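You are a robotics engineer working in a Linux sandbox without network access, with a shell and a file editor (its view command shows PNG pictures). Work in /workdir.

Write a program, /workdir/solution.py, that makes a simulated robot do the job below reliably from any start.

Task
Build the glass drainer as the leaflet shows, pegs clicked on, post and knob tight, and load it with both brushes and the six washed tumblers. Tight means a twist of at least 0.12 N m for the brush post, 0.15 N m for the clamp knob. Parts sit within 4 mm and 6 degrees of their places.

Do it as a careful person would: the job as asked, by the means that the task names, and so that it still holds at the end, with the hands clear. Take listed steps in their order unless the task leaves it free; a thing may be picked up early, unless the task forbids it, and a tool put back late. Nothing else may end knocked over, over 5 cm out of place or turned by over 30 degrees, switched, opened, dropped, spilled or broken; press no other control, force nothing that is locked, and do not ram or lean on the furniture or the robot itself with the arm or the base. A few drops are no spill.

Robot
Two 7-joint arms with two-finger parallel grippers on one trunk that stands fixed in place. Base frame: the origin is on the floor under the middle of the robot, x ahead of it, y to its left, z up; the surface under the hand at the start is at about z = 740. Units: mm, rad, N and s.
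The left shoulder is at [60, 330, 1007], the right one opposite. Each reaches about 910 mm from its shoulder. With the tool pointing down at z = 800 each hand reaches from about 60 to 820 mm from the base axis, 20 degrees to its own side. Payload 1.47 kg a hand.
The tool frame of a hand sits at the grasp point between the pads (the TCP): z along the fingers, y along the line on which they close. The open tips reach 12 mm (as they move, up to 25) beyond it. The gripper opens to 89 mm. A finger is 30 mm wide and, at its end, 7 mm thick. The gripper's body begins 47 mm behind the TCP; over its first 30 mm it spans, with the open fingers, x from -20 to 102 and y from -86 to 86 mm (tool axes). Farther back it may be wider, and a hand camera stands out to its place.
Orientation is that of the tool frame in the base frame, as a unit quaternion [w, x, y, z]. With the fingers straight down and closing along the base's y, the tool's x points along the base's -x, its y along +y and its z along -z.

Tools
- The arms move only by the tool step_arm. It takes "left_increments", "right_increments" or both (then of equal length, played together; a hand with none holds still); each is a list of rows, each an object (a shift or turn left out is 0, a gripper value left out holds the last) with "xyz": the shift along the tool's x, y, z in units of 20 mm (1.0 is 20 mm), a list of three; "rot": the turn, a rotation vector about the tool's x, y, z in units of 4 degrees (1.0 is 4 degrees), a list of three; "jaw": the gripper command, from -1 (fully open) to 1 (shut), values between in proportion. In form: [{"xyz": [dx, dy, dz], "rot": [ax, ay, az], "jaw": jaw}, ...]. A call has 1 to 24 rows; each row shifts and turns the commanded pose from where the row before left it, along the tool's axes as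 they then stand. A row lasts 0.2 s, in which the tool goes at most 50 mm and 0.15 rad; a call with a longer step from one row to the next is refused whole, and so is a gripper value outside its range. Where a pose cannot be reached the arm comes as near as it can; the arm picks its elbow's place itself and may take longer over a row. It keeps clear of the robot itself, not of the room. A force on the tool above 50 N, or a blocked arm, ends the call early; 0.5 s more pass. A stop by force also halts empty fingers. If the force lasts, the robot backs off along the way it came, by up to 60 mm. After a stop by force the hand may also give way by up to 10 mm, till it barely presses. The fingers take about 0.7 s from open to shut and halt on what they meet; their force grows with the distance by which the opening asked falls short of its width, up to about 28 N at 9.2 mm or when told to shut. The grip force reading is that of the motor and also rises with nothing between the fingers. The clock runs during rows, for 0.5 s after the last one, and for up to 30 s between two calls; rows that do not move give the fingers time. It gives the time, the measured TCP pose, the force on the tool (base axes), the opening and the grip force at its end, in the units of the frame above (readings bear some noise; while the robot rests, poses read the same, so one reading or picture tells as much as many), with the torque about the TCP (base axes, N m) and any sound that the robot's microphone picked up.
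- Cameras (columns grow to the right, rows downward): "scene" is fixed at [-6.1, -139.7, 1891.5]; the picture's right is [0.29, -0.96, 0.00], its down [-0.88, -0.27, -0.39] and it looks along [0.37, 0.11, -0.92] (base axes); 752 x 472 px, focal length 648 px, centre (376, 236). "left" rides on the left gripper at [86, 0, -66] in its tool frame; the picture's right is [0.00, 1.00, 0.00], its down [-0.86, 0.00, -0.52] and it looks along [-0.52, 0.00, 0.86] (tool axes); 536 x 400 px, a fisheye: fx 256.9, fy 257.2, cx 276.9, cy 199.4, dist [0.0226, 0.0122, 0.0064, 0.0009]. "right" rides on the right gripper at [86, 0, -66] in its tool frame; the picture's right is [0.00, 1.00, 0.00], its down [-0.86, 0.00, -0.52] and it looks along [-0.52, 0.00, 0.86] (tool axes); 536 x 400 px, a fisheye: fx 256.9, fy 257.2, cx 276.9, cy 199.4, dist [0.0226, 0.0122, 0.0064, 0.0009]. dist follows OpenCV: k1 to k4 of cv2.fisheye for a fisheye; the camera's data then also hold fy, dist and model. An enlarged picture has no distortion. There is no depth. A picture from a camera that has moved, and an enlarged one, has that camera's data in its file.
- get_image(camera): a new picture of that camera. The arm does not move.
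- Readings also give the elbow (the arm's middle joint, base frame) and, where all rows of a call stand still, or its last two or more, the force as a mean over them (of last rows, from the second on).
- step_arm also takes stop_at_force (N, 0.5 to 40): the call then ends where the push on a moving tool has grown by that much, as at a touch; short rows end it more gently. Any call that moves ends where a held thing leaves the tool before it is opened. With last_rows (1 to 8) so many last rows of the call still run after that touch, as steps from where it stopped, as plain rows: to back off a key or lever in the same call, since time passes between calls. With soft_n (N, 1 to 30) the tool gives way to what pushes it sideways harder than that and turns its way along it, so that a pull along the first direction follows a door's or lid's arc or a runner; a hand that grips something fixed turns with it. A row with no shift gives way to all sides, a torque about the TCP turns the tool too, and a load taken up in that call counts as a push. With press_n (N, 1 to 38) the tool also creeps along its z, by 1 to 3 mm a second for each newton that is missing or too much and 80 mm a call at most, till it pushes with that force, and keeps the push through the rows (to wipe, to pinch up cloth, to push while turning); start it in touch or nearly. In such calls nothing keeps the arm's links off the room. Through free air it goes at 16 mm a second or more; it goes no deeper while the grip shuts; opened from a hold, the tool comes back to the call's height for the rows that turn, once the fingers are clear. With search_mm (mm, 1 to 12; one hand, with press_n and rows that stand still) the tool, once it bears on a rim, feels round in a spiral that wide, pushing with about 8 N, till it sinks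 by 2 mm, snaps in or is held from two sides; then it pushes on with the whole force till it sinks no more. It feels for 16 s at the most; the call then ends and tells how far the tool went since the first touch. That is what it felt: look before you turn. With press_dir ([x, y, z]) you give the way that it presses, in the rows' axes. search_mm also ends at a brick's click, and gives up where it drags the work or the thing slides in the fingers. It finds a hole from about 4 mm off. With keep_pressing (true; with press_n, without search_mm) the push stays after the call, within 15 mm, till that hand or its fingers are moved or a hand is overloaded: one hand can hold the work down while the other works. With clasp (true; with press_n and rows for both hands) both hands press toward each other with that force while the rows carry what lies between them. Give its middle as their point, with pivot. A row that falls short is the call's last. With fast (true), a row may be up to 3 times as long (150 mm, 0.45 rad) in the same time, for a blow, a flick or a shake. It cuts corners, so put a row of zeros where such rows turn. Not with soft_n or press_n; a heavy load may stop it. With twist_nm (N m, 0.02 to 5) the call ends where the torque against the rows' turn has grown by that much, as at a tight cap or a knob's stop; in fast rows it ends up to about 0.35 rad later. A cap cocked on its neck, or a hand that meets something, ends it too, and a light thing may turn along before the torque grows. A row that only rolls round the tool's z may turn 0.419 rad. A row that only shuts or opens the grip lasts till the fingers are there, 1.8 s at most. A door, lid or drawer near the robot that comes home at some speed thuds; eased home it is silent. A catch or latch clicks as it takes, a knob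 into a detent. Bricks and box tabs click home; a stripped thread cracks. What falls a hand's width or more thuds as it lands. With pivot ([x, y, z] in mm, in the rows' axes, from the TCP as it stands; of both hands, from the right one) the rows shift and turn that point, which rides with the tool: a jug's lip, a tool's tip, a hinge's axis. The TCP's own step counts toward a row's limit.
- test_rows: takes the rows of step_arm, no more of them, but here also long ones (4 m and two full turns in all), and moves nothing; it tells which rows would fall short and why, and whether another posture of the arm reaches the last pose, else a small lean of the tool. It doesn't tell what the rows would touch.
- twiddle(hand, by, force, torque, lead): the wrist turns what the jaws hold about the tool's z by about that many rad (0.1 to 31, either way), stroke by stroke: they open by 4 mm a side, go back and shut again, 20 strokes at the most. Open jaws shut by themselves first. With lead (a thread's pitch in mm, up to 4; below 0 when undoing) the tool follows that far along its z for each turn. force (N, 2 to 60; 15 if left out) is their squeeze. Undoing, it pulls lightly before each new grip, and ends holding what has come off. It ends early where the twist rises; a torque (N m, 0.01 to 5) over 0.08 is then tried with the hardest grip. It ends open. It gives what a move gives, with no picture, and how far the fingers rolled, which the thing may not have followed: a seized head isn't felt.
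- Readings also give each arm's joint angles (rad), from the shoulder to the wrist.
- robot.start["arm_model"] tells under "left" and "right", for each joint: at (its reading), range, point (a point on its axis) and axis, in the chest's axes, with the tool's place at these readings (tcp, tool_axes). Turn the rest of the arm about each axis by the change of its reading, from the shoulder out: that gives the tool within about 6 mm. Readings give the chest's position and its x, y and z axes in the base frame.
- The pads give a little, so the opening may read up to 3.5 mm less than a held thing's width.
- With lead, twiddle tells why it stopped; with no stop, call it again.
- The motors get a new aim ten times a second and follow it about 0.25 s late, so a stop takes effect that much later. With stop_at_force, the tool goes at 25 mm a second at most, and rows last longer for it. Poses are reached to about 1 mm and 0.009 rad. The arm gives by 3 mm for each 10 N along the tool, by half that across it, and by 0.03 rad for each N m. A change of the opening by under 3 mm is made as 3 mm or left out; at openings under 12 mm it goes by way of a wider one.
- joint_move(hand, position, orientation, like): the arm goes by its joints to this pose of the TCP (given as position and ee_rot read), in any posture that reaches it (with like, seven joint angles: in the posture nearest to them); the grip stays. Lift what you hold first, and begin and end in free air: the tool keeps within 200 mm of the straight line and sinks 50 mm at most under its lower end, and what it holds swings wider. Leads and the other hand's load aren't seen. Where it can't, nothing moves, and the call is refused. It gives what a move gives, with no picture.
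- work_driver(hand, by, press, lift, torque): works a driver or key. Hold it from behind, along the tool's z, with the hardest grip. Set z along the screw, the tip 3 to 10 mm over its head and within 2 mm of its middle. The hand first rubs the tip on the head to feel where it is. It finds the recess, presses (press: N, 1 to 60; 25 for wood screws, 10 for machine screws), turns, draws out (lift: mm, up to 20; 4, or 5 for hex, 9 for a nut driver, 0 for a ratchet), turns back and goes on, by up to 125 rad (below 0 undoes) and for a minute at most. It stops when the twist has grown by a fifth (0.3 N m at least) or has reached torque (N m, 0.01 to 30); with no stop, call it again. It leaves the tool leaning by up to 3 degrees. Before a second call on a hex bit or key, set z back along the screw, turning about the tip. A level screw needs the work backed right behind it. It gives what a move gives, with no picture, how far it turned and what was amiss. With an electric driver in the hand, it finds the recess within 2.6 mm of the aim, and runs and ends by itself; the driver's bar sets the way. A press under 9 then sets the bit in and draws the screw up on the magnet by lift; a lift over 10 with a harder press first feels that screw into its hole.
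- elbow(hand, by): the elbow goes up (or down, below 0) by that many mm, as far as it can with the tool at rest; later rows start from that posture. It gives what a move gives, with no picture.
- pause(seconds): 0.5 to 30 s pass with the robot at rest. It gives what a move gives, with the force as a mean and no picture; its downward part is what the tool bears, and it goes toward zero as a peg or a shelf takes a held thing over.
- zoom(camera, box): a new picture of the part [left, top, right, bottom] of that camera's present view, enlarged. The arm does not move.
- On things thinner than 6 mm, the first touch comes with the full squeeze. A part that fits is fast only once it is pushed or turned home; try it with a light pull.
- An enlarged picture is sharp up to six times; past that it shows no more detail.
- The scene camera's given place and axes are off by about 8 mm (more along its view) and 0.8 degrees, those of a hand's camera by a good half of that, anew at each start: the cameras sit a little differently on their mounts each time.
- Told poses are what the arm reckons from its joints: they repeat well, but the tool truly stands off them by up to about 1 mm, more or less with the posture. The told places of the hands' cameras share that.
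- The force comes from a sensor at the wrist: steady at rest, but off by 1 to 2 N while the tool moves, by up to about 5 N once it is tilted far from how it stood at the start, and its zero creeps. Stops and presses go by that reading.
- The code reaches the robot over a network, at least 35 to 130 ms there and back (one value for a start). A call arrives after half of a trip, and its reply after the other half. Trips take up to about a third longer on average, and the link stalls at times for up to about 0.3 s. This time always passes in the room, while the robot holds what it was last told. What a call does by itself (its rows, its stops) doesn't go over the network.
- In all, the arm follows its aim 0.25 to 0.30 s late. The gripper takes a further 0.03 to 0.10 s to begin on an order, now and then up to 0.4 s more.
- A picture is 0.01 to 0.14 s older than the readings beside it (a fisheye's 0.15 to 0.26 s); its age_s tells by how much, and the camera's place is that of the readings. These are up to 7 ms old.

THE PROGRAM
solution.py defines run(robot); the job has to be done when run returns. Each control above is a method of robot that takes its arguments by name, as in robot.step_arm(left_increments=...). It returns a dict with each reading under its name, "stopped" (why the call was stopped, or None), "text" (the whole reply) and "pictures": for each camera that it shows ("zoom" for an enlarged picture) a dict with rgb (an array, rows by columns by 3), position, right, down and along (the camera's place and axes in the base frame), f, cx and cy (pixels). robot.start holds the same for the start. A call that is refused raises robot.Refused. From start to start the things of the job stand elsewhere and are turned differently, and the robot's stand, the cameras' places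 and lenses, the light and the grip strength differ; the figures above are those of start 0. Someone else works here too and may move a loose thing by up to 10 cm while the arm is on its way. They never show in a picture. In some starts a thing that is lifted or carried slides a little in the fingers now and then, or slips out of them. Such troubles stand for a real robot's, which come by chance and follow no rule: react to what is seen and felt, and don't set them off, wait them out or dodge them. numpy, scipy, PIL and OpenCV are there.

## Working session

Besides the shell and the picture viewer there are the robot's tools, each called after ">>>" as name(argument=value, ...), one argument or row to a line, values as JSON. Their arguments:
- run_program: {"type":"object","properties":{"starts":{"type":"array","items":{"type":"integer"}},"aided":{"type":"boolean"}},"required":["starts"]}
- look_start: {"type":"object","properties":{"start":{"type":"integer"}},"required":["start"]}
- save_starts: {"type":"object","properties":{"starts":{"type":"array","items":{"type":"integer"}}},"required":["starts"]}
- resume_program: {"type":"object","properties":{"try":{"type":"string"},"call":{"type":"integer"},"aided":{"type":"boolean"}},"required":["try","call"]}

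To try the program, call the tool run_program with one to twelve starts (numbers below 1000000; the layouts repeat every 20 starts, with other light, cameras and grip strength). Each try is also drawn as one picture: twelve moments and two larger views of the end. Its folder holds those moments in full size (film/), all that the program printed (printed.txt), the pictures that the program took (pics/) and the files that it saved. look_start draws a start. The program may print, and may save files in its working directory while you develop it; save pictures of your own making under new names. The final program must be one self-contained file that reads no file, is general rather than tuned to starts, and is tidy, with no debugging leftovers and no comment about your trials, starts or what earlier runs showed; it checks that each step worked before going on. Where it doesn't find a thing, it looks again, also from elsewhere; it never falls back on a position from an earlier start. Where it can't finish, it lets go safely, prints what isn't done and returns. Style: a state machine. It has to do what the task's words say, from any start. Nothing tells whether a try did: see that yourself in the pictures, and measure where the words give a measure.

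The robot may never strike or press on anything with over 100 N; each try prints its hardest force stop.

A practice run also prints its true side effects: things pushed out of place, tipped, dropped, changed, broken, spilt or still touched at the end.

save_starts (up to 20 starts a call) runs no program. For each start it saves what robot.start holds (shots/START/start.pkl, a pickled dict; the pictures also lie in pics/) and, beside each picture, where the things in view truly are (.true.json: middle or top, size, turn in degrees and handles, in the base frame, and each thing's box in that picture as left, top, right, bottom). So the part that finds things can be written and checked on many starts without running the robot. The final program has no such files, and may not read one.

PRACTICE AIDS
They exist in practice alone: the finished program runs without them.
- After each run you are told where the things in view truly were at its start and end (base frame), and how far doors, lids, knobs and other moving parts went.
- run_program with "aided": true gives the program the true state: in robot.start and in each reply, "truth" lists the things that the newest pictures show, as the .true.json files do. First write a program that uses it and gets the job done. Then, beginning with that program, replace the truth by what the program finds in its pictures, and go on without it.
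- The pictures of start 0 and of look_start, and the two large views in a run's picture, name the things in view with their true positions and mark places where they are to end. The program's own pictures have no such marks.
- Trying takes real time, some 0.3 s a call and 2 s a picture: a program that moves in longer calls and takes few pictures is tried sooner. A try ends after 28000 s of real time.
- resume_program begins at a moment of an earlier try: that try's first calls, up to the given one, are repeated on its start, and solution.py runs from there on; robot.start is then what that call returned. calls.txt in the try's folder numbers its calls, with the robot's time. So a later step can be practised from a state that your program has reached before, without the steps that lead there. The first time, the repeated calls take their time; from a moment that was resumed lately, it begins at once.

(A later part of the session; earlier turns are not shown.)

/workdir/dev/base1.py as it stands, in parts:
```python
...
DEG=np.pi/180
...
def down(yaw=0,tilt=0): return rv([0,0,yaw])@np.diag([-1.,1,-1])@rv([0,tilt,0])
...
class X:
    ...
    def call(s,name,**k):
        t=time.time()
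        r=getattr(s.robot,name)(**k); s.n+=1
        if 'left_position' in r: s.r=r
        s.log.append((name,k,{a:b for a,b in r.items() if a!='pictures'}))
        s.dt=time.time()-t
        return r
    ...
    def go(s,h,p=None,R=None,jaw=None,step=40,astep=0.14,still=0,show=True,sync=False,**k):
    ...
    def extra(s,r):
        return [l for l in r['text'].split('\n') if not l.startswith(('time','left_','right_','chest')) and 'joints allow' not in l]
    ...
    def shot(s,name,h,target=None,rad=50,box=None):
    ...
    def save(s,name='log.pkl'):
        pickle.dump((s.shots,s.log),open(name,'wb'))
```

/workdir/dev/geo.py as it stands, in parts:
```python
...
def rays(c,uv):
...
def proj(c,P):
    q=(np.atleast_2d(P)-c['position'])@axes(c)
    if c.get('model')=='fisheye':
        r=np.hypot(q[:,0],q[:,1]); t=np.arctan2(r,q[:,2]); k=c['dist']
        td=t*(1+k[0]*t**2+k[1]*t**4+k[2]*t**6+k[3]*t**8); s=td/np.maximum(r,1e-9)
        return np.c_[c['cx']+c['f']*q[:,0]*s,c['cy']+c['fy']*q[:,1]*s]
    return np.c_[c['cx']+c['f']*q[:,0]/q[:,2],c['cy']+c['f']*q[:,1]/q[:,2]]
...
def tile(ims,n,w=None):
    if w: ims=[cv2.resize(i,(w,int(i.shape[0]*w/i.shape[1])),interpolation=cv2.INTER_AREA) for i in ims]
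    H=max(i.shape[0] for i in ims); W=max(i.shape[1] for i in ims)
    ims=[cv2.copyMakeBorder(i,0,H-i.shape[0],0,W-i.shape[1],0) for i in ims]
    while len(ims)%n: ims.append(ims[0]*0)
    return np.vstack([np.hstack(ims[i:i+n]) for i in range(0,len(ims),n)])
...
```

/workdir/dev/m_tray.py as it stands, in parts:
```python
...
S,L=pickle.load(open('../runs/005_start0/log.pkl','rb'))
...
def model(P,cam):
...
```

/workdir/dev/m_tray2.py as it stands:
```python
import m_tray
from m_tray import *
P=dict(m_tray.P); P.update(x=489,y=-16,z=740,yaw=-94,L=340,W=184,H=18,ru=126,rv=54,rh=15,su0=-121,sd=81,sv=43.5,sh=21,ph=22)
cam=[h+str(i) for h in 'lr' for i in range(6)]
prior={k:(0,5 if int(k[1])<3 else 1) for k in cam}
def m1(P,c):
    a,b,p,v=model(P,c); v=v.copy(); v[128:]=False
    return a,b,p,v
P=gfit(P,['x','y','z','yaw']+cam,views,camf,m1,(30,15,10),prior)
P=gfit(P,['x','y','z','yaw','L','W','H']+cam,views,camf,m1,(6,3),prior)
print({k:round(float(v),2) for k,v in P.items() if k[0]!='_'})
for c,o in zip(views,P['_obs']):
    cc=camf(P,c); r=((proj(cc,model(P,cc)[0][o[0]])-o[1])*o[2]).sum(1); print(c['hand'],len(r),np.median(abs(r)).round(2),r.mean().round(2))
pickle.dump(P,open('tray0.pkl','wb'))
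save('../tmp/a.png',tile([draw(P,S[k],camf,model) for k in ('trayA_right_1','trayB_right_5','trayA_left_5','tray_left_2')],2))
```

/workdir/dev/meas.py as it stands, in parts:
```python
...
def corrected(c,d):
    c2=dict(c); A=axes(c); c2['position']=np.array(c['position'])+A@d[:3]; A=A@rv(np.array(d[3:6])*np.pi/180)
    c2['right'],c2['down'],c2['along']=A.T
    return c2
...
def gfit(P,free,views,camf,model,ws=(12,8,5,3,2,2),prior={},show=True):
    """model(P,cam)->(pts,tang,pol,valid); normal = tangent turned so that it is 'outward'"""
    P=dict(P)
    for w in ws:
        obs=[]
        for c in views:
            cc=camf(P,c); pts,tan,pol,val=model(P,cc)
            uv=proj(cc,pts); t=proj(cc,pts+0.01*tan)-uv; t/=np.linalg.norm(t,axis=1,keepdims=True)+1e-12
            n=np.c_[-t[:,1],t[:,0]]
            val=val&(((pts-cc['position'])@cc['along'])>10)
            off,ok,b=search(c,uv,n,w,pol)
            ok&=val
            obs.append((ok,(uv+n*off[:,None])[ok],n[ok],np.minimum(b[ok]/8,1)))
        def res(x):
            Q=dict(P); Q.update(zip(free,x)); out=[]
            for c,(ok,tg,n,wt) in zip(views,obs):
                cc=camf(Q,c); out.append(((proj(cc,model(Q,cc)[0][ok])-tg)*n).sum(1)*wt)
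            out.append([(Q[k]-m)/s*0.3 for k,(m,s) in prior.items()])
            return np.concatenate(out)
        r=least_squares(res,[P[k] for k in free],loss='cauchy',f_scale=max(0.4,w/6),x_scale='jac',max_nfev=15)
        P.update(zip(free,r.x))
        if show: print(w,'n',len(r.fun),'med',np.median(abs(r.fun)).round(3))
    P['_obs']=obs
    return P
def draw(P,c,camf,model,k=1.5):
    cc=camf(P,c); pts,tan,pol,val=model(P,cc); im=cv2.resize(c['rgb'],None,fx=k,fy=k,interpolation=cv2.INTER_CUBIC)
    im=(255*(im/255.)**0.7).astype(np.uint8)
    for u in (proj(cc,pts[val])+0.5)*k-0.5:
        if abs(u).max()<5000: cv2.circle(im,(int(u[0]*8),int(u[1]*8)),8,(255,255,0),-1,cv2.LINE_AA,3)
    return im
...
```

```bash
cd /workdir/dev; python3 - <<'EOF'
s=open('meas.py').read()
s=s.replace("""        r=least_squares(res,[P[k] for k in free],loss='cauchy',f_scale=max(0.4,w/6),x_scale='jac',max_nfev=15)
        P.update(zip(free,r.x))
        if show: print(w,'n',len(r.fun),'med',np.median(abs(r.fun)).round(3))""",
"""        x=np.array([P[k] for k in free],float); r0=res(x)
        J=np.array([(res(x+1e-3*e)-r0)/1e-3 for e in np.eye(len(x))]).T; dx=0*x
        for sc in np.geomspace(w,max(0.5,w/8),10):
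            r=r0+J@dx; wt=1/(1+(r/sc)**2)
            if prior: wt[-len(prior):]=1
            Hs=(J.T*wt)@J+1e-3*np.eye(len(x)); dx=-np.linalg.solve(Hs,(J.T*wt)@r0)
        P.update(zip(free,x+dx)); P['_sd']=dict(zip(free,np.sqrt(np.diag(np.linalg.inv(Hs))).round(2)))
        if show: print(w,'n',len(r),'med',np.median(abs(r)).round(3))""")
open('meas.py','w').write(s)
s=open('m_tray2.py').read()
s=s.replace("P=gfit(P,['x','y','z','yaw','L','W','H']+cam,views,camf,m1,(6,3),prior)","""P=gfit(P,['x','y','z','yaw','L','W','H']+cam,views,camf,m1,(8,6,3),prior)
print({k:round(float(v),2) for k,v in P.items() if k[0]!='_'})
P=gfit(P,[k for k in P if k[0]!='_' and k not in ('r','rb')],views,camf,model,(8,6,5,4,3,3),prior)""").replace('yaw=-94','yaw=-93.4').replace('pu=','pu=').replace('ph=22','ph=20,pu=126')
open('m_tray2.py','w').write(s)
EOF
time python3 m_tray2.py
```

```text
30 n 1725 med 1.0
15 n 1803 med 0.962
10 n 1788 med 0.767
8 n 1775 med 0.717
6 n 1697 med 0.671
3 n 1341 med 0.395
{'x': 488.78, 'y': -16.67, 'z': 750.6, 'yaw': -95.98, 'L': 331.98, 'W': 179.26, 'H': 7.48, 'r': 1.5, 'rb': 1.0, 'ru': 126.0, 'rv': 54.0, 'ro': 26.0, 'ri': 23.0, 'rh': 15.0, 'su0': -121.0, 'sd': 81.0, 'sv': 43.5, 'sh': 21.0, 'sr': 3.0, 'pu': 126.0, 'ph': 20.0, 'pr': 3.5, 'l0': 8.94, 'l1': 4.66, 'l2': 5.63, 'l3': 0.52, 'l4': -0.82, 'l5': 2.69, 'r0': 3.97, 'r1': 0.06, 'r2': 9.61, 'r3': 0.56, 'r4': -1.38, 'r5': 2.09}
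8 n 4035 med 1.368
6 n 3707 med 1.036
5 n 3517 med 0.878
4 n 3136 med 0.654
3 n 2648 med 0.476
3 n 2690 med 0.475
{'x': 488.95, 'y': -16.57, 'z': 750.56, 'yaw': -95.81, 'L': 329.89, 'W': 178.12, 'H': 7.87, 'r': 1.5, 'rb': 1.0, 'ru': 122.96, 'rv': 53.19, 'ro': 27.94, 'ri': 23.68, 'rh': 13.85, 'su0': -119.8, 'sd': 79.55, 'sv': 43.08, 'sh': 18.12, 'sr': 2.21, 'pu': 125.62, 'ph': 15.28, 'pr': 3.54, 'l0': 8.13, 'l1': 4.6, 'l2': 7.06, 'l3': 0.54, 'l4': -0.66, 'l5': 2.52, 'r0': 3.96, 'r1': 0.59, 'r2': 10.89, 'r3': 0.64, 'r4': -1.39, 'r5': 1.95}
right 185 0.36 -0.14
right 199 0.92 0.13
right 74 1.09 -0.18
right 53 0.37 0.37
right 203 0.58 -0.09
right 184 0.45 0.12
right 164 0.9 -0.06
right 217 0.44 -0.02
right 88 0.55 0.29
right 64 0.57 -0.04
left 186 0.52 -0.24
left 181 0.64 -0.14
left 59 1.02 0.57
left 44 0.29 0.03
left 137 0.68 -0.04
left 190 0.43 0.06
left 152 0.51 0.12
left 193 0.54 -0.06
left 70 0.74 0.06
left 35 0.5 -0.66
real	0m12.917s
user	0m12.966s
sys	0m0.800s
```

View /workdir/tmp/a.png

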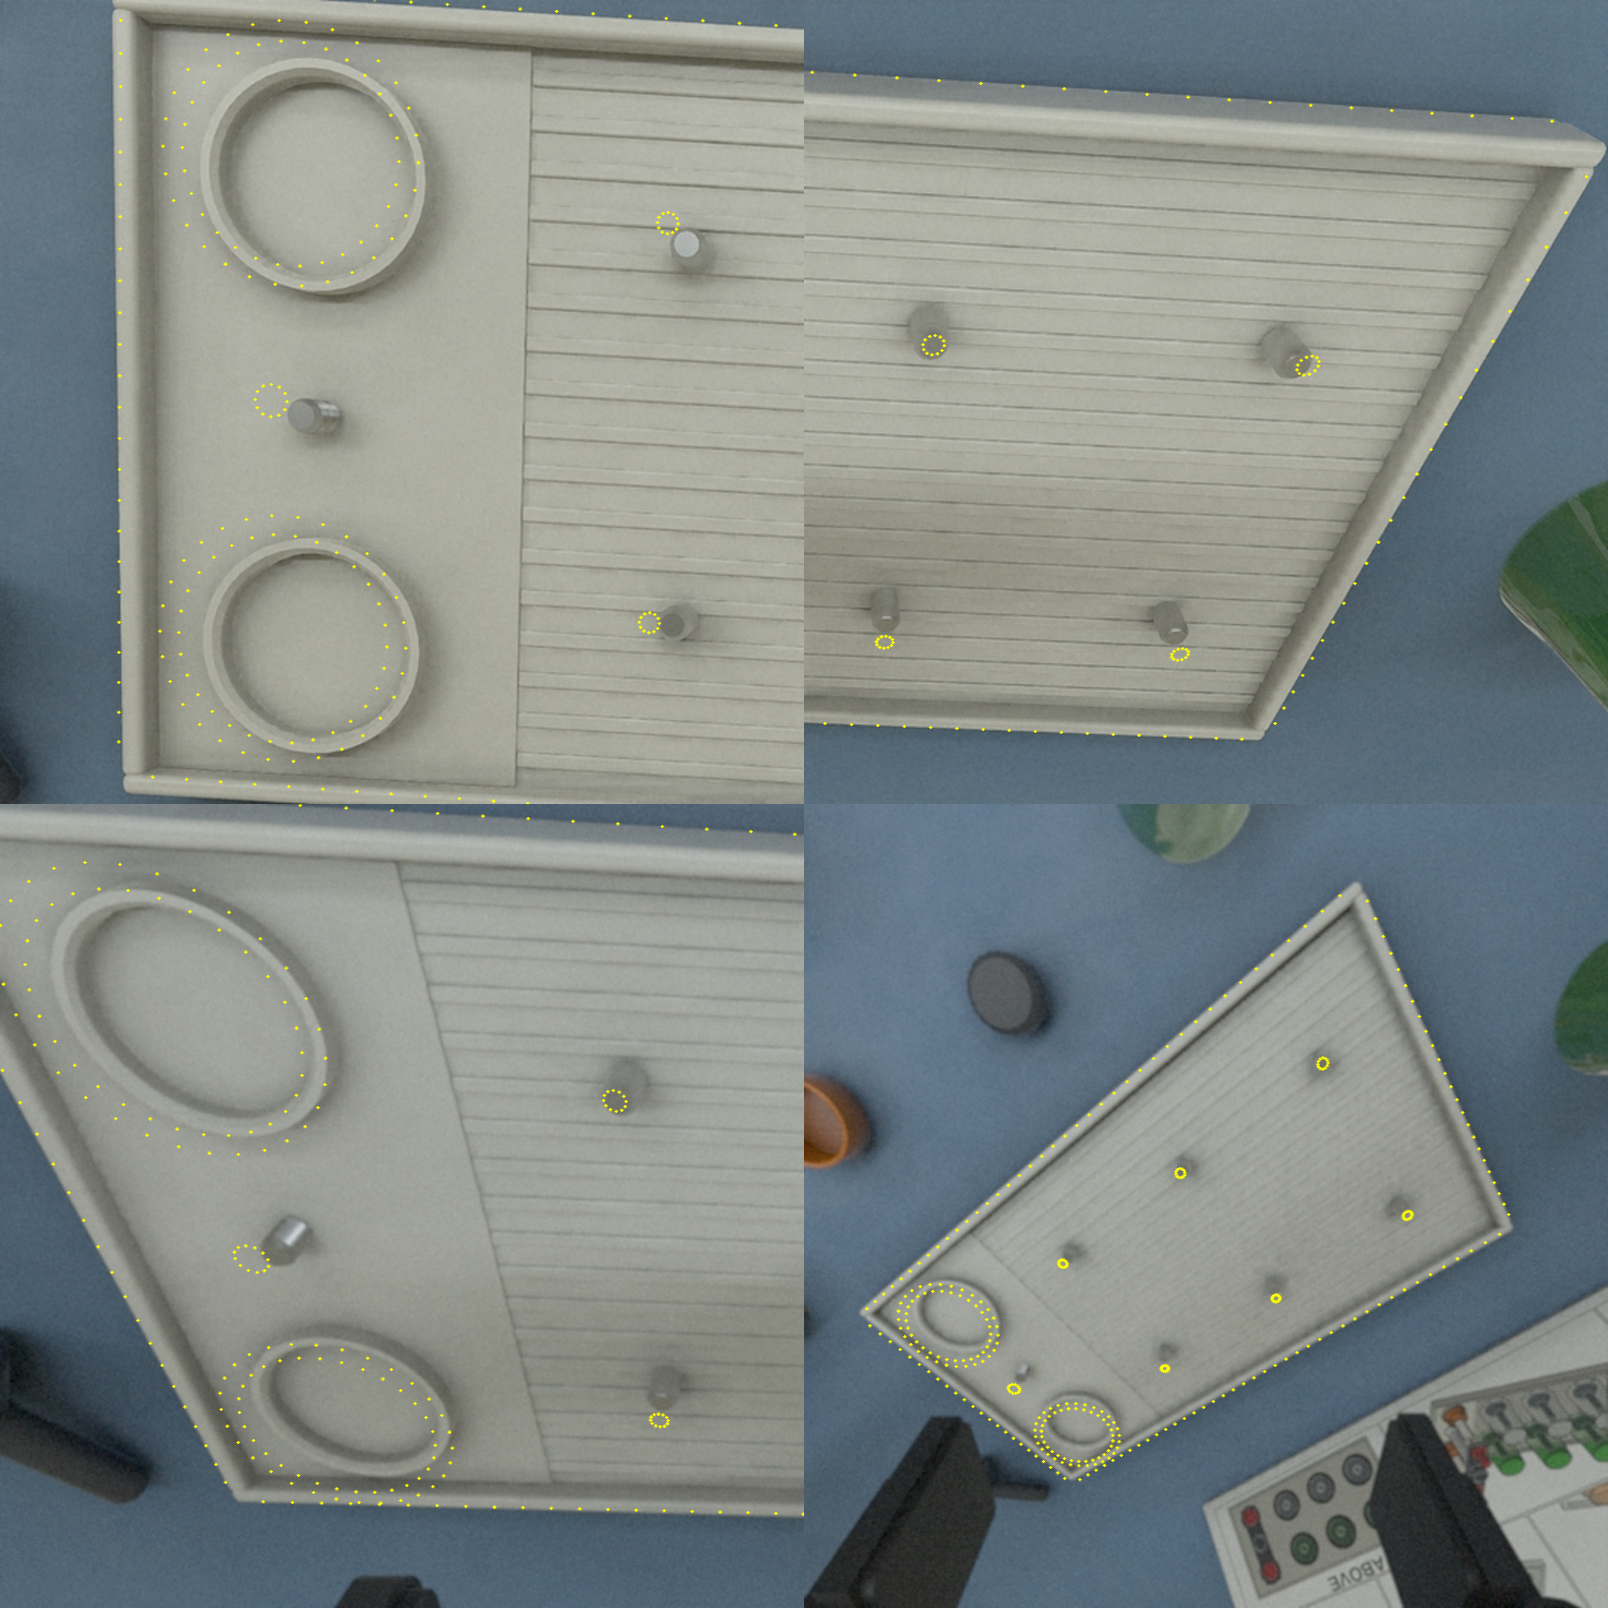

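```bash
cd /workdir/dev; cat > m_tray3.py <<'EOF'
import m_tray
from m_tray import *
P0=dict(m_tray.P); P0.update(x=490,y=-18,z=740,yaw=-93.4,L=340,W=184,H=18,ru=126,rv=54,rh=13,su0=-122,sd=82,sv=43.5,sh=19,ph=20,pu=126,ro=25.5,ri=22.5)
names=[k for k in S if k.startswith('tray_')]
def m1(P,c):
    a,b,p,v=model(P,c); v=v.copy(); v[128:]=False
    return a,b,p,v
grp={}
for k in S:
    if k.startswith('tray'): S[k]['g']=k.split('_',1)[1]
def camg(P,c): return corrected(c,np.array([P[c['g']+str(i)] for i in range(6)]))
P=dict(P0); allc=[]
for k in names:
    g=S[k]['g']; fr=[g+str(i) for i in range(6)]; allc+=fr
    for f in fr: P[f]=0
    P=gfit(P,fr,[S[k]],camg,m1,(25,15,8,4,3),{f:(0,10) for f in fr},show=False)
    print(g,np.array([P[f] for f in fr]))
shape=['W','ru','rv','ro','ri','rh','su0','sd','sv','sh','sr','pu','ph','pr']
P=gfit(P,shape,views,camg,model,(8,6,4))
P=gfit(P,shape+['H']+allc,views,camg,model,(6,4,3,3),{f:(0,10) for f in allc})
print({k:round(float(P[k]),2) for k in shape+['H']})
for k in names:
    g=S[k]['g']; print(g,np.array([P[g+str(i)] for i in range(6)]),np.array([P['_sd'][g+str(i)] for i in range(6)]))
pickle.dump(P,open('tray0.pkl','wb'))
save('../tmp/a.png',tile([draw(P,S[k],camg,model) for k in ('trayA_right_1','trayB_right_5','trayA_left_5','tray_left_2')],2))
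EOF
time python3 m_tray3.py
```

```text
right_0 [  0.46 -19.78   0.21  -2.38  -0.44  -0.19]
right_1 [-0.92 -3.59  1.15 -0.44 -0.19 -0.06]
right_2 [-3.04 -5.45  2.33 -0.32 -0.12 -0.05]
right_3 [-0.15 -4.6   2.11 -0.45 -0.03 -0.22]
right_4 [-2.52 -4.86  0.44 -0.73  0.1  -0.13]
right_5 [  0.25 -15.12  -1.67  -2.24  -0.2    0.02]
left_0 [  5.19 -10.84  -5.3   -1.76   0.15   0.12]
left_1 [ 6.03  4.86 -1.32  0.21 -0.13  0.34]
left_2 [ 6.82  3.04 -1.18 -0.07  0.13 -0.11]
left_3 [ 3.12  4.94 -1.85  0.47  0.46  0.15]
left_4 [ 9.23  0.89 -3.48 -0.53 -0.59  0.27]
left_5 [ 7.76 -5.37 -5.45 -1.09  0.28  0.37]
8 n 4571 med 0.627
6 n 4342 med 0.488
4 n 3942 med 0.358
6 n 4448 med 0.282
4 n 4289 med 0.231
3 n 4022 med 0.184
3 n 4110 med 0.183
{'W': 184.2, 'ru': 124.99, 'rv': 53.97, 'ro': 25.54, 'ri': 22.72, 'rh': 0.43, 'su0': -123.99, 'sd': 81.42, 'sv': 43.11, 'sh': 5.76, 'sr': 2.97, 'pu': 124.83, 'ph': 4.08, 'pr': 3.85, 'H': 1.28}
right_0 [ -1.07 -13.74  17.91  -0.43  -0.28  -0.14] [0.86 0.83 0.5  0.13 0.11 0.04]
right_1 [ 0.74 -3.19 17.36  0.01 -0.49 -0.13] [0.56 0.75 0.49 0.14 0.09 0.04]
right_2 [ -2.62 -14.44  16.51  -0.39  -0.19  -0.1 ] [0.53 0.78 0.43 0.14 0.09 0.07]
right_3 [ -0.49 -10.51  17.64  -0.44   0.02  -0.21] [0.74 0.83 0.45 0.15 0.12 0.05]
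right_4 [-2.34 -9.84 16.3  -0.76  0.11 -0.15] [0.91 0.66 0.48 0.11 0.16 0.07]
right_5 [ -0.46 -15.96  14.86  -0.51  -0.17   0.08] [0.29 0.26 0.43 0.05 0.05 0.02]
left_0 [ 4.27 -4.46 12.15  0.25  0.21  0.17] [0.93 0.91 0.5  0.14 0.12 0.05]
left_1 [ 5.82  2.65 14.41  0.13 -0.16  0.35] [0.45 0.46 0.47 0.08 0.07 0.03]
left_2 [ 6.21 -5.53 12.93 -0.08  0.22 -0.06] [0.67 0.88 0.42 0.15 0.11 0.06]
left_3 [ 3.05 -1.55 13.52  0.39  0.46  0.15] [0.69 0.91 0.48 0.16 0.11 0.06]
left_4 [ 8.17 -3.49 12.38 -0.47 -0.44  0.3 ] [1.01 0.84 0.47 0.13 0.18 0.06]
left_5 [ 6.95 -7.3  10.76  0.41  0.36  0.46] [0.32 0.28 0.42 0.06 0.05 0.02]
real	0m17.152s
user	0m16.845s
sys	0m1.012s
```

View /workdir/tmp/a.png

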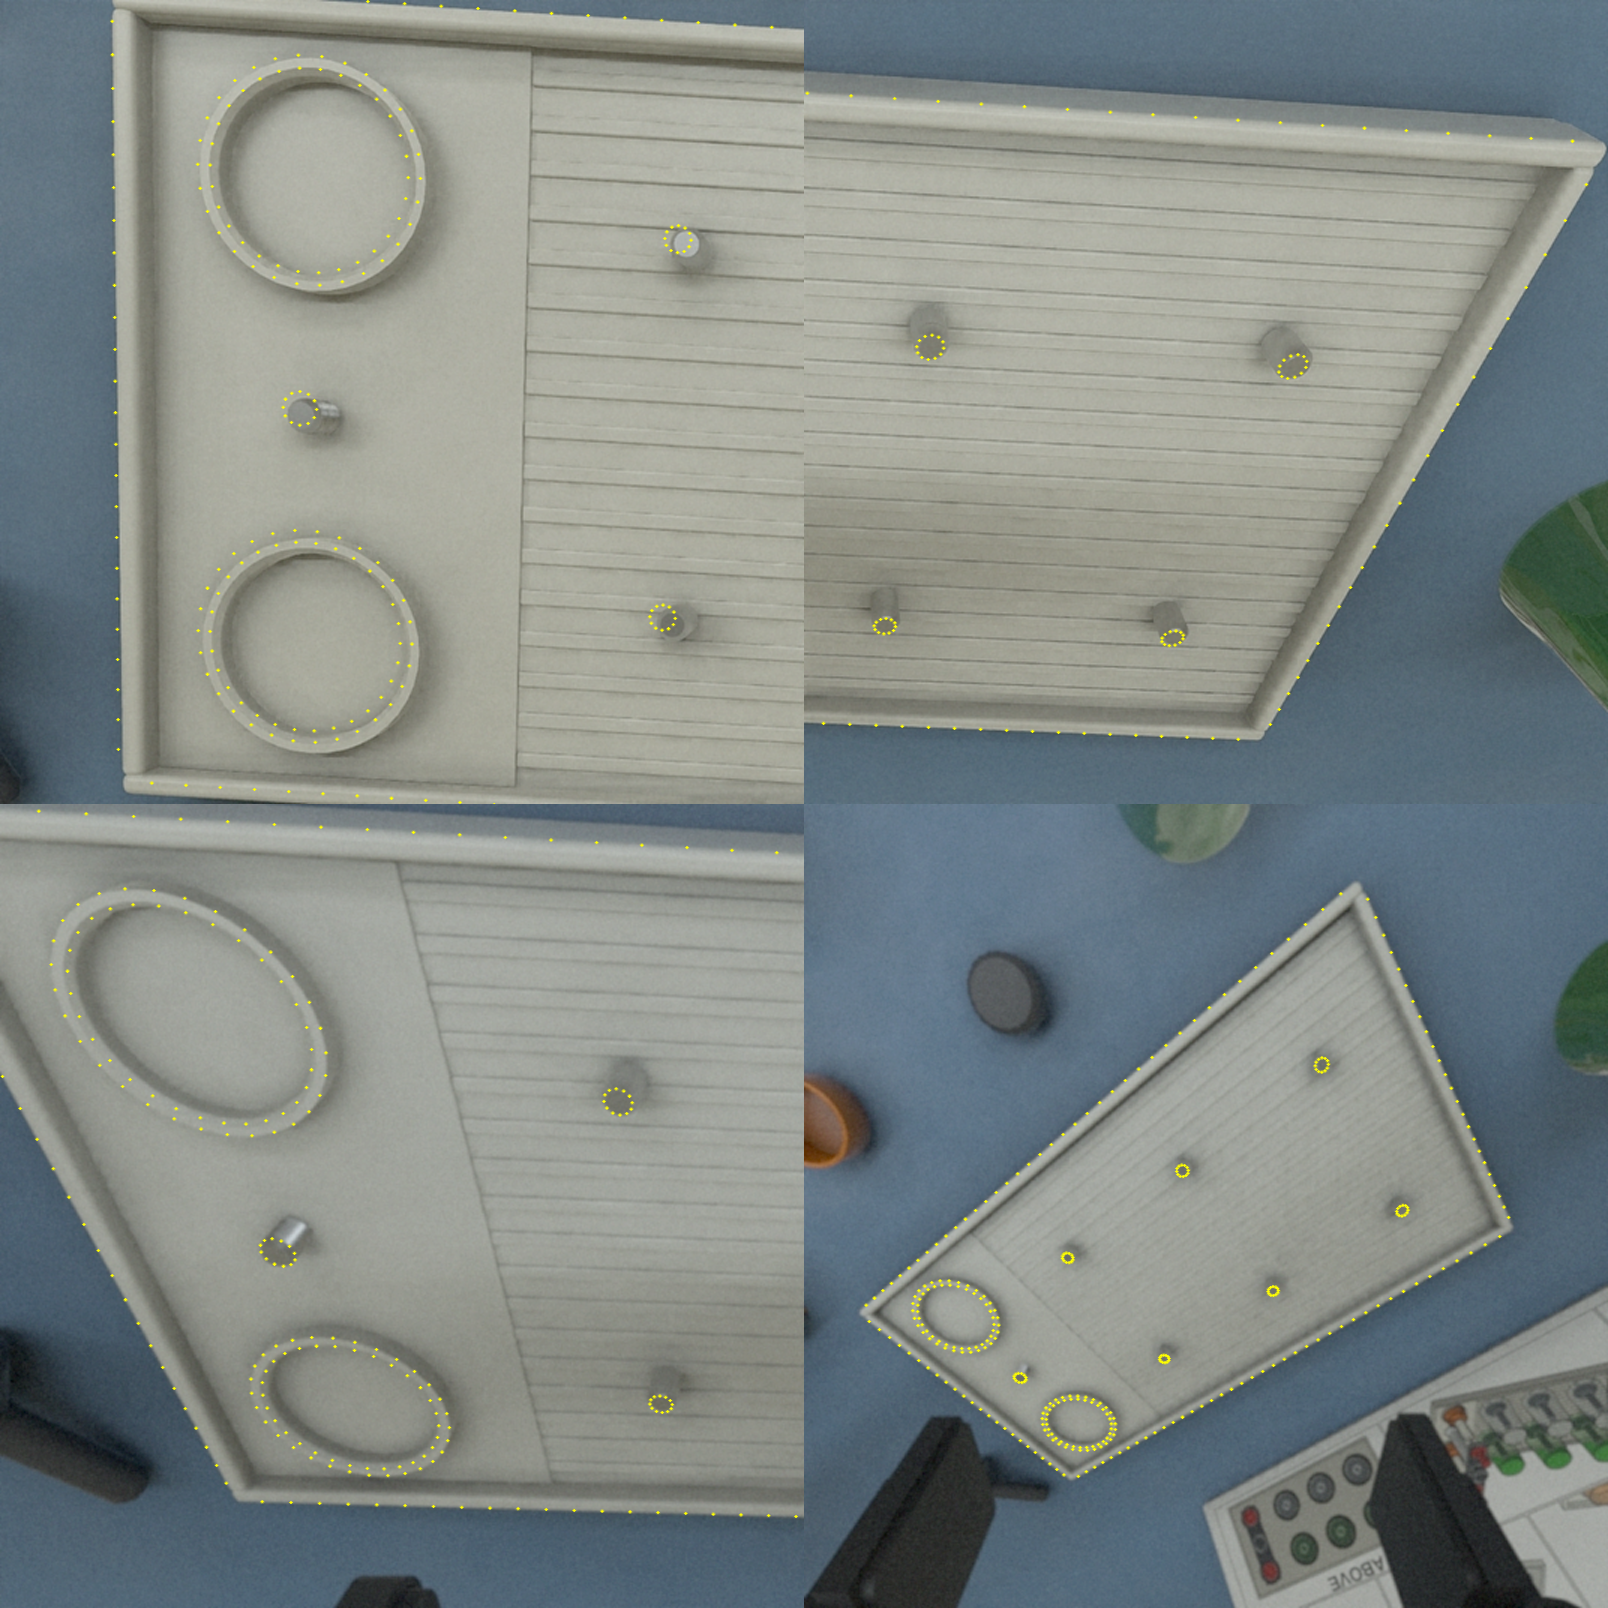

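```bash
cd /workdir; cat > dev/e3.py <<'EOF'
def run(robot):
    x=X(robot)
    try: main(x)
    finally: x.save()
def main(x):
    x.go('left',[350,400,1050],down(0))
    h='right'
    x.go(h,[560,0,1000],down(-20*DEG,-10*DEG))
    x.shot('early0',h,box=[170,100,370,300])
    x.shot('early1',h,box=[170,100,370,300])
    x.call('pause',seconds=1)
    x.shot('late0',h,box=[170,100,370,300])
    x.shot('late1',h,box=[170,100,370,300])
    x.shot('fish',h)
    for i,b in enumerate([[100,50,440,390],[170,100,270,200],[270,100,370,200],[270,200,370,300],[170,200,270,300],[220,150,320,250],[120,20,320,220],[300,150,450,300],[60,20,200,160],[200,120,400,220]]):
        c=x.shot(f'z{i}',h,box=b); print(b,c['f'],c['cx'],c['cy'],c['position'],c['along'],c['age_s'])
    # posture against yaw
    for p in ([450,-100,900],[300,-330,900]):
        x.go(h,p,down(-60*DEG))
        for yaw in (-100,-150,-200,-240,-270,-290,-200,-100,-40,-20,0,-100):
            r=x.go(h,p,down(yaw*DEG),show=False); print(p,yaw,r['right_joint angles'],r['right_elbow'],x.extra(r))
EOF
cat dev/base1.py dev/e3.py > solution.py
```

```text
(no output)
```

>>> run_program(
  starts=[0],
)

```text
start 0: the program ran to its end; ended at 60 s after 44 calls; force stops 0; side effects: none; picture: runs/006_start0/film.png
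truly, at the start (base frame, mm): 
truly, at the end (base frame, mm): 
747, 2.211, 0.033, 0.906, -0.885] [107.9, -294.1, 1298.1] []
[450, -100, 900] -150 [1.257, 0.037, -0.731, 2.213, 0.037, 0.902, -0.019] [109.0, -292.9, 1298.1] []
[450, -100, 900] -200 [1.241, 0.037, -0.712, 2.211, 0.031, 0.904, 0.859] [109.0, -292.9, 1298.1] []
[450, -100, 900] -240 [1.229, 0.037, -0.7, 2.211, 0.033, 0.904, 1.55] [109.0, -292.9, 1298.1] []
[450, -100, 900] -270 [1.218, 0.037, -0.691, 2.211, 0.033, 0.902, 2.08] [109.3, -294.0, 1298.1] []
[450, -100, 900] -290 [1.213, 0.037, -0.686, 2.213, 0.033, 0.901, 2.428] [109.3, -294.0, 1298.1] []
[450, -100, 900] -200 [1.119, 0.035, -0.59, 2.211, 0.024, 0.902, 0.86] [110.2, -294.1, 1297.9] []
[450, -100, 900] -100 [1.025, 0.033, -0.496, 2.208, 0.019, 0.908, -0.88] [110.0, -295.0, 1298.0] []
[450, -100, 900] -40 [0.97, 0.028, -0.442, 2.213, 0.017, 0.902, -1.925] [110.2, -297.2, 1299.2] []
[450, -100, 900] -20 [0.955, 0.028, -0.424, 2.215, 0.017, 0.902, -2.276] [110.2, -297.2, 1299.2] []
[450, -100, 900] 0 [0.937, 0.028, -0.407, 2.215, 0.016, 0.901, -2.623] [110.2, -297.2, 1299.2] []
[450, -100, 900] -100 [0.911, 0.028, -0.38, 2.215, 0.017, 0.901, -0.873] [110.2, -297.2, 1299.2] []
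32 right go [ 300. -330.  900.] err [ 0.6  0.  -0.1] [-0.06 -0.1   0.16] w 88.9 0.1 F [0.2, 0.1, -0.1] stop None t 35.7 []
[300, -330, 900] -100 [0.464, -0.859, -0.456, 2.864, -0.384, 1.117, -1.063] [-100.1, -435.8, 1233.8] []
[300, -330, 900] -150 [0.264, -0.808, -0.26, 2.876, -0.218, 1.068, -0.333] [-106.9, -389.0, 1246.1] []
[300, -330, 900] -200 [0.084, -0.789, -0.086, 2.883, -0.07, 1.049, 0.41] [-110.2, -349.1, 1250.8] []
[300, -330, 900] -240 [-0.073, -0.787, 0.072, 2.882, 0.059, 1.049, 0.991] [-110.1, -314.0, 1250.9] []
[300, -330, 900] -270 [-0.192, -0.799, 0.19, 2.88, 0.157, 1.058, 1.435] [-108.9, -287.2, 1248.0] []
[300, -330, 900] -290 [-0.269, -0.81, 0.269, 2.878, 0.223, 1.068, 1.728] [-107.0, -270.1, 1245.9] []
[300, -330, 900] -200 [0.066, -0.787, -0.068, 2.882, -0.056, 1.049, 0.394] [-110.1, -345.0, 1251.1] []
[300, -330, 900] -100 [0.466, -0.869, -0.463, 2.869, -0.387, 1.114, -1.068] [-102.1, -438.0, 1232.1] []
[300, -330, 900] -40 [0.681, -0.965, -0.654, 2.85, -0.567, 1.204, -1.957] [-89.1, -491.9, 1207.9] []
[300, -330, 900] -20 [0.763, -1.019, -0.724, 2.841, -0.635, 1.251, -2.243] [-81.1, -513.0, 1193.9] []
[300, -330, 900] 0 [0.827, -1.072, -0.775, 2.833, -0.689, 1.299, -2.541] [-75.0, -531.1, 1179.9] []
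[300, -330, 900] -100 [0.454, -0.859, -0.449, 2.869, -0.38, 1.108, -1.075] [-102.1, -434.0, 1234.1] []
```

```bash
cd /workdir/dev; head -14 ../runs/006_start0/printed.txt; cat > m_chk.py <<'EOF'
from meas import *
S,L=pickle.load(open('../runs/006_start0/log.pkl','rb'))
sift=cv2.SIFT_create(contrastThreshold=0.01,enable_precise_upscale=True)
def feats(c):
    g=cv2.cvtColor(c['rgb'],cv2.COLOR_RGB2GRAY); k,d=sift.detectAndCompute(g,None); return np.array([p.pt for p in k]),d
def cmp(a,b):
    pa,da=feats(S[a]); pb,db=feats(S[b])
    m=[x for x,y in cv2.BFMatcher().knnMatch(db,da,k=2) if x.distance<0.7*y.distance]
    if len(m)<8: print(a,b,'few'); return
    pb=pb[[x.queryIdx for x in m]]; pa=pa[[x.trainIdx for x in m]]
    d=proj(S[a],S[a]['position']+100*rays(S[b],pb))-pa
    ok=np.linalg.norm(d-np.median(d,0),axis=1)<2
    A=np.c_[(pa-pa[ok].mean(0))/100,np.ones(len(pa))][ok]
    print(a,b,'n',ok.sum(),'at',pa[ok].mean(0),np.linalg.lstsq(A,d[ok],rcond=None)[0].T.ravel(),d[ok].std(0))
for k in S: cmp('late1',k)
print()
for k in S: cmp('fish',k)
save('../tmp/a.png',tile([S[k]['rgb'] for k in S],5,350))
EOF
python3 m_chk.py
```

```text
1 left go [ 350.  400. 1050.] err [ 0.  -0.5 -0.3] [ 0.    0.11 -0.11] w 88.9 0.1 F [0.6, 0.0, -0.3] stop None t 2.8 []
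2 right go [ 560.    0. 1000.] err [-0.2  0.6 -0.5] [-0.11  0.13  0.34] w 88.9 0.0 F [-0.1, 0.0, -0.4] stop None t 5.1 []
[100, 50, 440, 390] 282.3 282.7 224.9 [ 467.9   32.6 1050.3] [ 0.62 -0.22 -0.75] 0.188
[170, 100, 270, 200] 1230.1 568.8 530.4 [ 467.9   32.6 1050.3] [ 0.62 -0.22 -0.75] 0.191
[270, 100, 370, 200] 1258.3 35.7 532.8 [ 467.9   32.6 1050.3] [ 0.62 -0.22 -0.75] 0.204
[270, 200, 370, 300] 1256.9 35.6 -3.2 [ 467.9   32.6 1050.3] [ 0.62 -0.22 -0.75] 0.217
[170, 200, 270, 300] 1228.8 568.8 -1.1 [ 467.9   32.6 1050.3] [ 0.62 -0.22 -0.75] 0.197
[220, 150, 320, 250] 1341.2 305.4 264.5 [ 467.9   32.6 1050.3] [ 0.62 -0.22 -0.75] 0.186
[120, 20, 320, 220] 515.8 430.5 489.0 [ 467.9   32.6 1050.3] [ 0.62 -0.22 -0.75] 0.199
[300, 150, 450, 300] 724.9 -65.9 175.4 [ 467.9   32.6 1050.3] [ 0.62 -0.22 -0.75] 0.213
[60, 20, 200, 160] 527.5 699.6 598.7 [ 467.9   32.6 1050.3] [ 0.62 -0.22 -0.75] 0.202
[200, 120, 400, 220] 629.9 200.0 348.9 [ 467.9   32.6 1050.3] [ 0.62 -0.22 -0.75] 0.205
19 right go [ 450. -100.  900.] err [ 0.1  0.5 -0.1] [ 0.1  -0.06 -0.16] w 88.9 0.1 F [0.2, -0.3, 0.1] stop None t 9.7 []
[450, -100, 900] -100 [1.276, 0.035, -0.747, 2.211, 0.033, 0.906, -0.885] [107.9, -294.1, 1298.1] []
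late1 early0 n 297 at [345.3  358.13] [-0.02  0.07  0.68 -0.15  0.02 -2.65] [0.34 0.41]
late1 early1 n 302 at [338.04 344.57] [ 0.14 -0.07  0.34  0.15  0.25  0.84] [0.41 0.49]
late1 late0 n 388 at [330.28 339.36] [-0.05 -0.01 -0.02 -0.    0.    0.02] [0.31 0.26]
late1 late1 n 901 at [296.44 291.7 ] [-0.02 -0.    0.01 -0.    0.01  0.01] [0.03 0.01]
late1 fish n 69 at [345.34 364.01] [-0.13 -0.05 -1.21  0.15  0.14 -1.12] [0.6  0.64]
late1 z0 n 106 at [350.89 362.77] [-0.   -0.05 -0.58  0.02  0.01 -0.16] [0.38 0.59]
late1 z1 n 0 at [nan nan] [0. 0. 0. 0. 0. 0.] [nan nan]
late1 z2 n 33 at [453.05 227.99] [-0.15 -0.05  0.16  0.03 -0.53  0.42] [0.39 0.37]
late1 z3 n 154 at [380.92 381.78] [-0.1   0.02  0.07  0.03  0.09  0.21] [0.29 0.29]
late1 z4 n 52 at [210.48 413.66] [-0.15  0.06  0.1   0.44  0.16  0.19] [0.29 0.34]
late1 z5 n 89 at [300.55 326.91] [-0.06 -0.1   0.07  0.09  0.06  0.27] [0.27 0.29]
late1 z6 n 21 at [202.98 215.36] [ 0.02  0.25 -0.47 -0.19  0.2   0.11] [0.56 0.36]
late1 z7 n 130 at [431.74 341.79] [-0.12 -0.02 -0.03  0.01  0.01  0.07] [0.35 0.32]
late1 z8 n 0 at [nan nan] [0. 0. 0. 0. 0. 0.] [nan nan]
late1 z9 n 222 at [355.5  325.18] [-0.06  0.01 -0.07 -0.02  0.02  0.05] [0.29 0.35]

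fish early0 n 68 at [295.37 242.96] [ 0.    0.04  0.74 -0.39 -0.09 -0.61] [0.28 0.31]
fish early1 n 63 at [295.33 240.42] [ 0.31 -0.03  0.59 -0.14  0.05  0.8 ] [0.28 0.33]
fish late0 n 63 at [295.36 237.83] [ 0.21  0.02  0.47 -0.21 -0.14  0.45] [0.29 0.35]
fish late1 n 71 at [293.12 237.47] [-0.1   0.07  0.55 -0.19 -0.16  0.43] [0.36 0.35]
fish fish n 1888 at [310.07 224.34] [-0.02 -0.   -0.   -0.    0.01  0.  ] [0.02 0.01]
fish z0 n 161 at [321.76 254.88] [ 0.11 -0.09  0.27  0.04 -0.01  0.34] [0.44 0.52]
fish z1 n 0 at [nan nan] [0. 0. 0. 0. 0. 0.] [nan nan]
fish z2 n 8 at [344.43 184.35] [-0.21 -0.95  0.54 -0.59 -2.31  0.62] [0.15 0.3 ]
fish z3 n 27 at [311.78 247.6 ] [ 0.24 -0.06  0.52 -1.08  0.04  0.58] [0.22 0.34]
fish z4 n 16 at [240.63 262.2 ] [-1.95 -0.12  0.53  2.55 -0.16  0.55] [0.34 0.39]
fish z5 n 16 at [279.58 218.28] [-0.01 -0.88  0.48 -0.34  0.64  0.79] [0.23 0.43]
fish z6 n 9 at [181.19 150.63] [-0.11  0.91  0.08  1.66 -1.24  0.39] [0.49 0.86]
fish z7 n 64 at [375.67 219.14] [-0.09 -0.03  0.5   0.06 -0.21  0.5 ] [0.38 0.44]
fish z8 n 6 at [139.67  86.21] [-0.59 -0.23  0.41  0.47  1.26 -0.4 ] [0.28 0.9 ]
fish z9 n 53 at [316.35 212.37] [-0.09 -0.3   0.43 -0.12 -0.15  0.5 ] [0.22 0.34]/workdir/dev/m_chk.py:13: RuntimeWarning: Mean of empty slice.
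  A=np.c_[(pa-pa[ok].mean(0))/100,np.ones(len(pa))][ok]
numpy/_core/_methods.py:136: RuntimeWarning: invalid value encountered in divide
  ret = um.true_divide(
/workdir/dev/m_chk.py:14: RuntimeWarning: Mean of empty slice.
  print(a,b,'n',ok.sum(),'at',pa[ok].mean(0),np.linalg.lstsq(A,d[ok],rcond=None)[0].T.ravel(),d[ok].std(0))
numpy/_core/_methods.py:222: RuntimeWarning: Degrees of freedom <= 0 for slice
  ret = _var(a, axis=axis, dtype=dtype, out=out, ddof=ddof,
numpy/_core/_methods.py:180: RuntimeWarning: invalid value encountered in divide
  arrmean = um.true_divide(arrmean, div, out=arrmean,
numpy/_core/_methods.py:211: RuntimeWarning: invalid value encountered in divide
  ret = um.true_divide(
```

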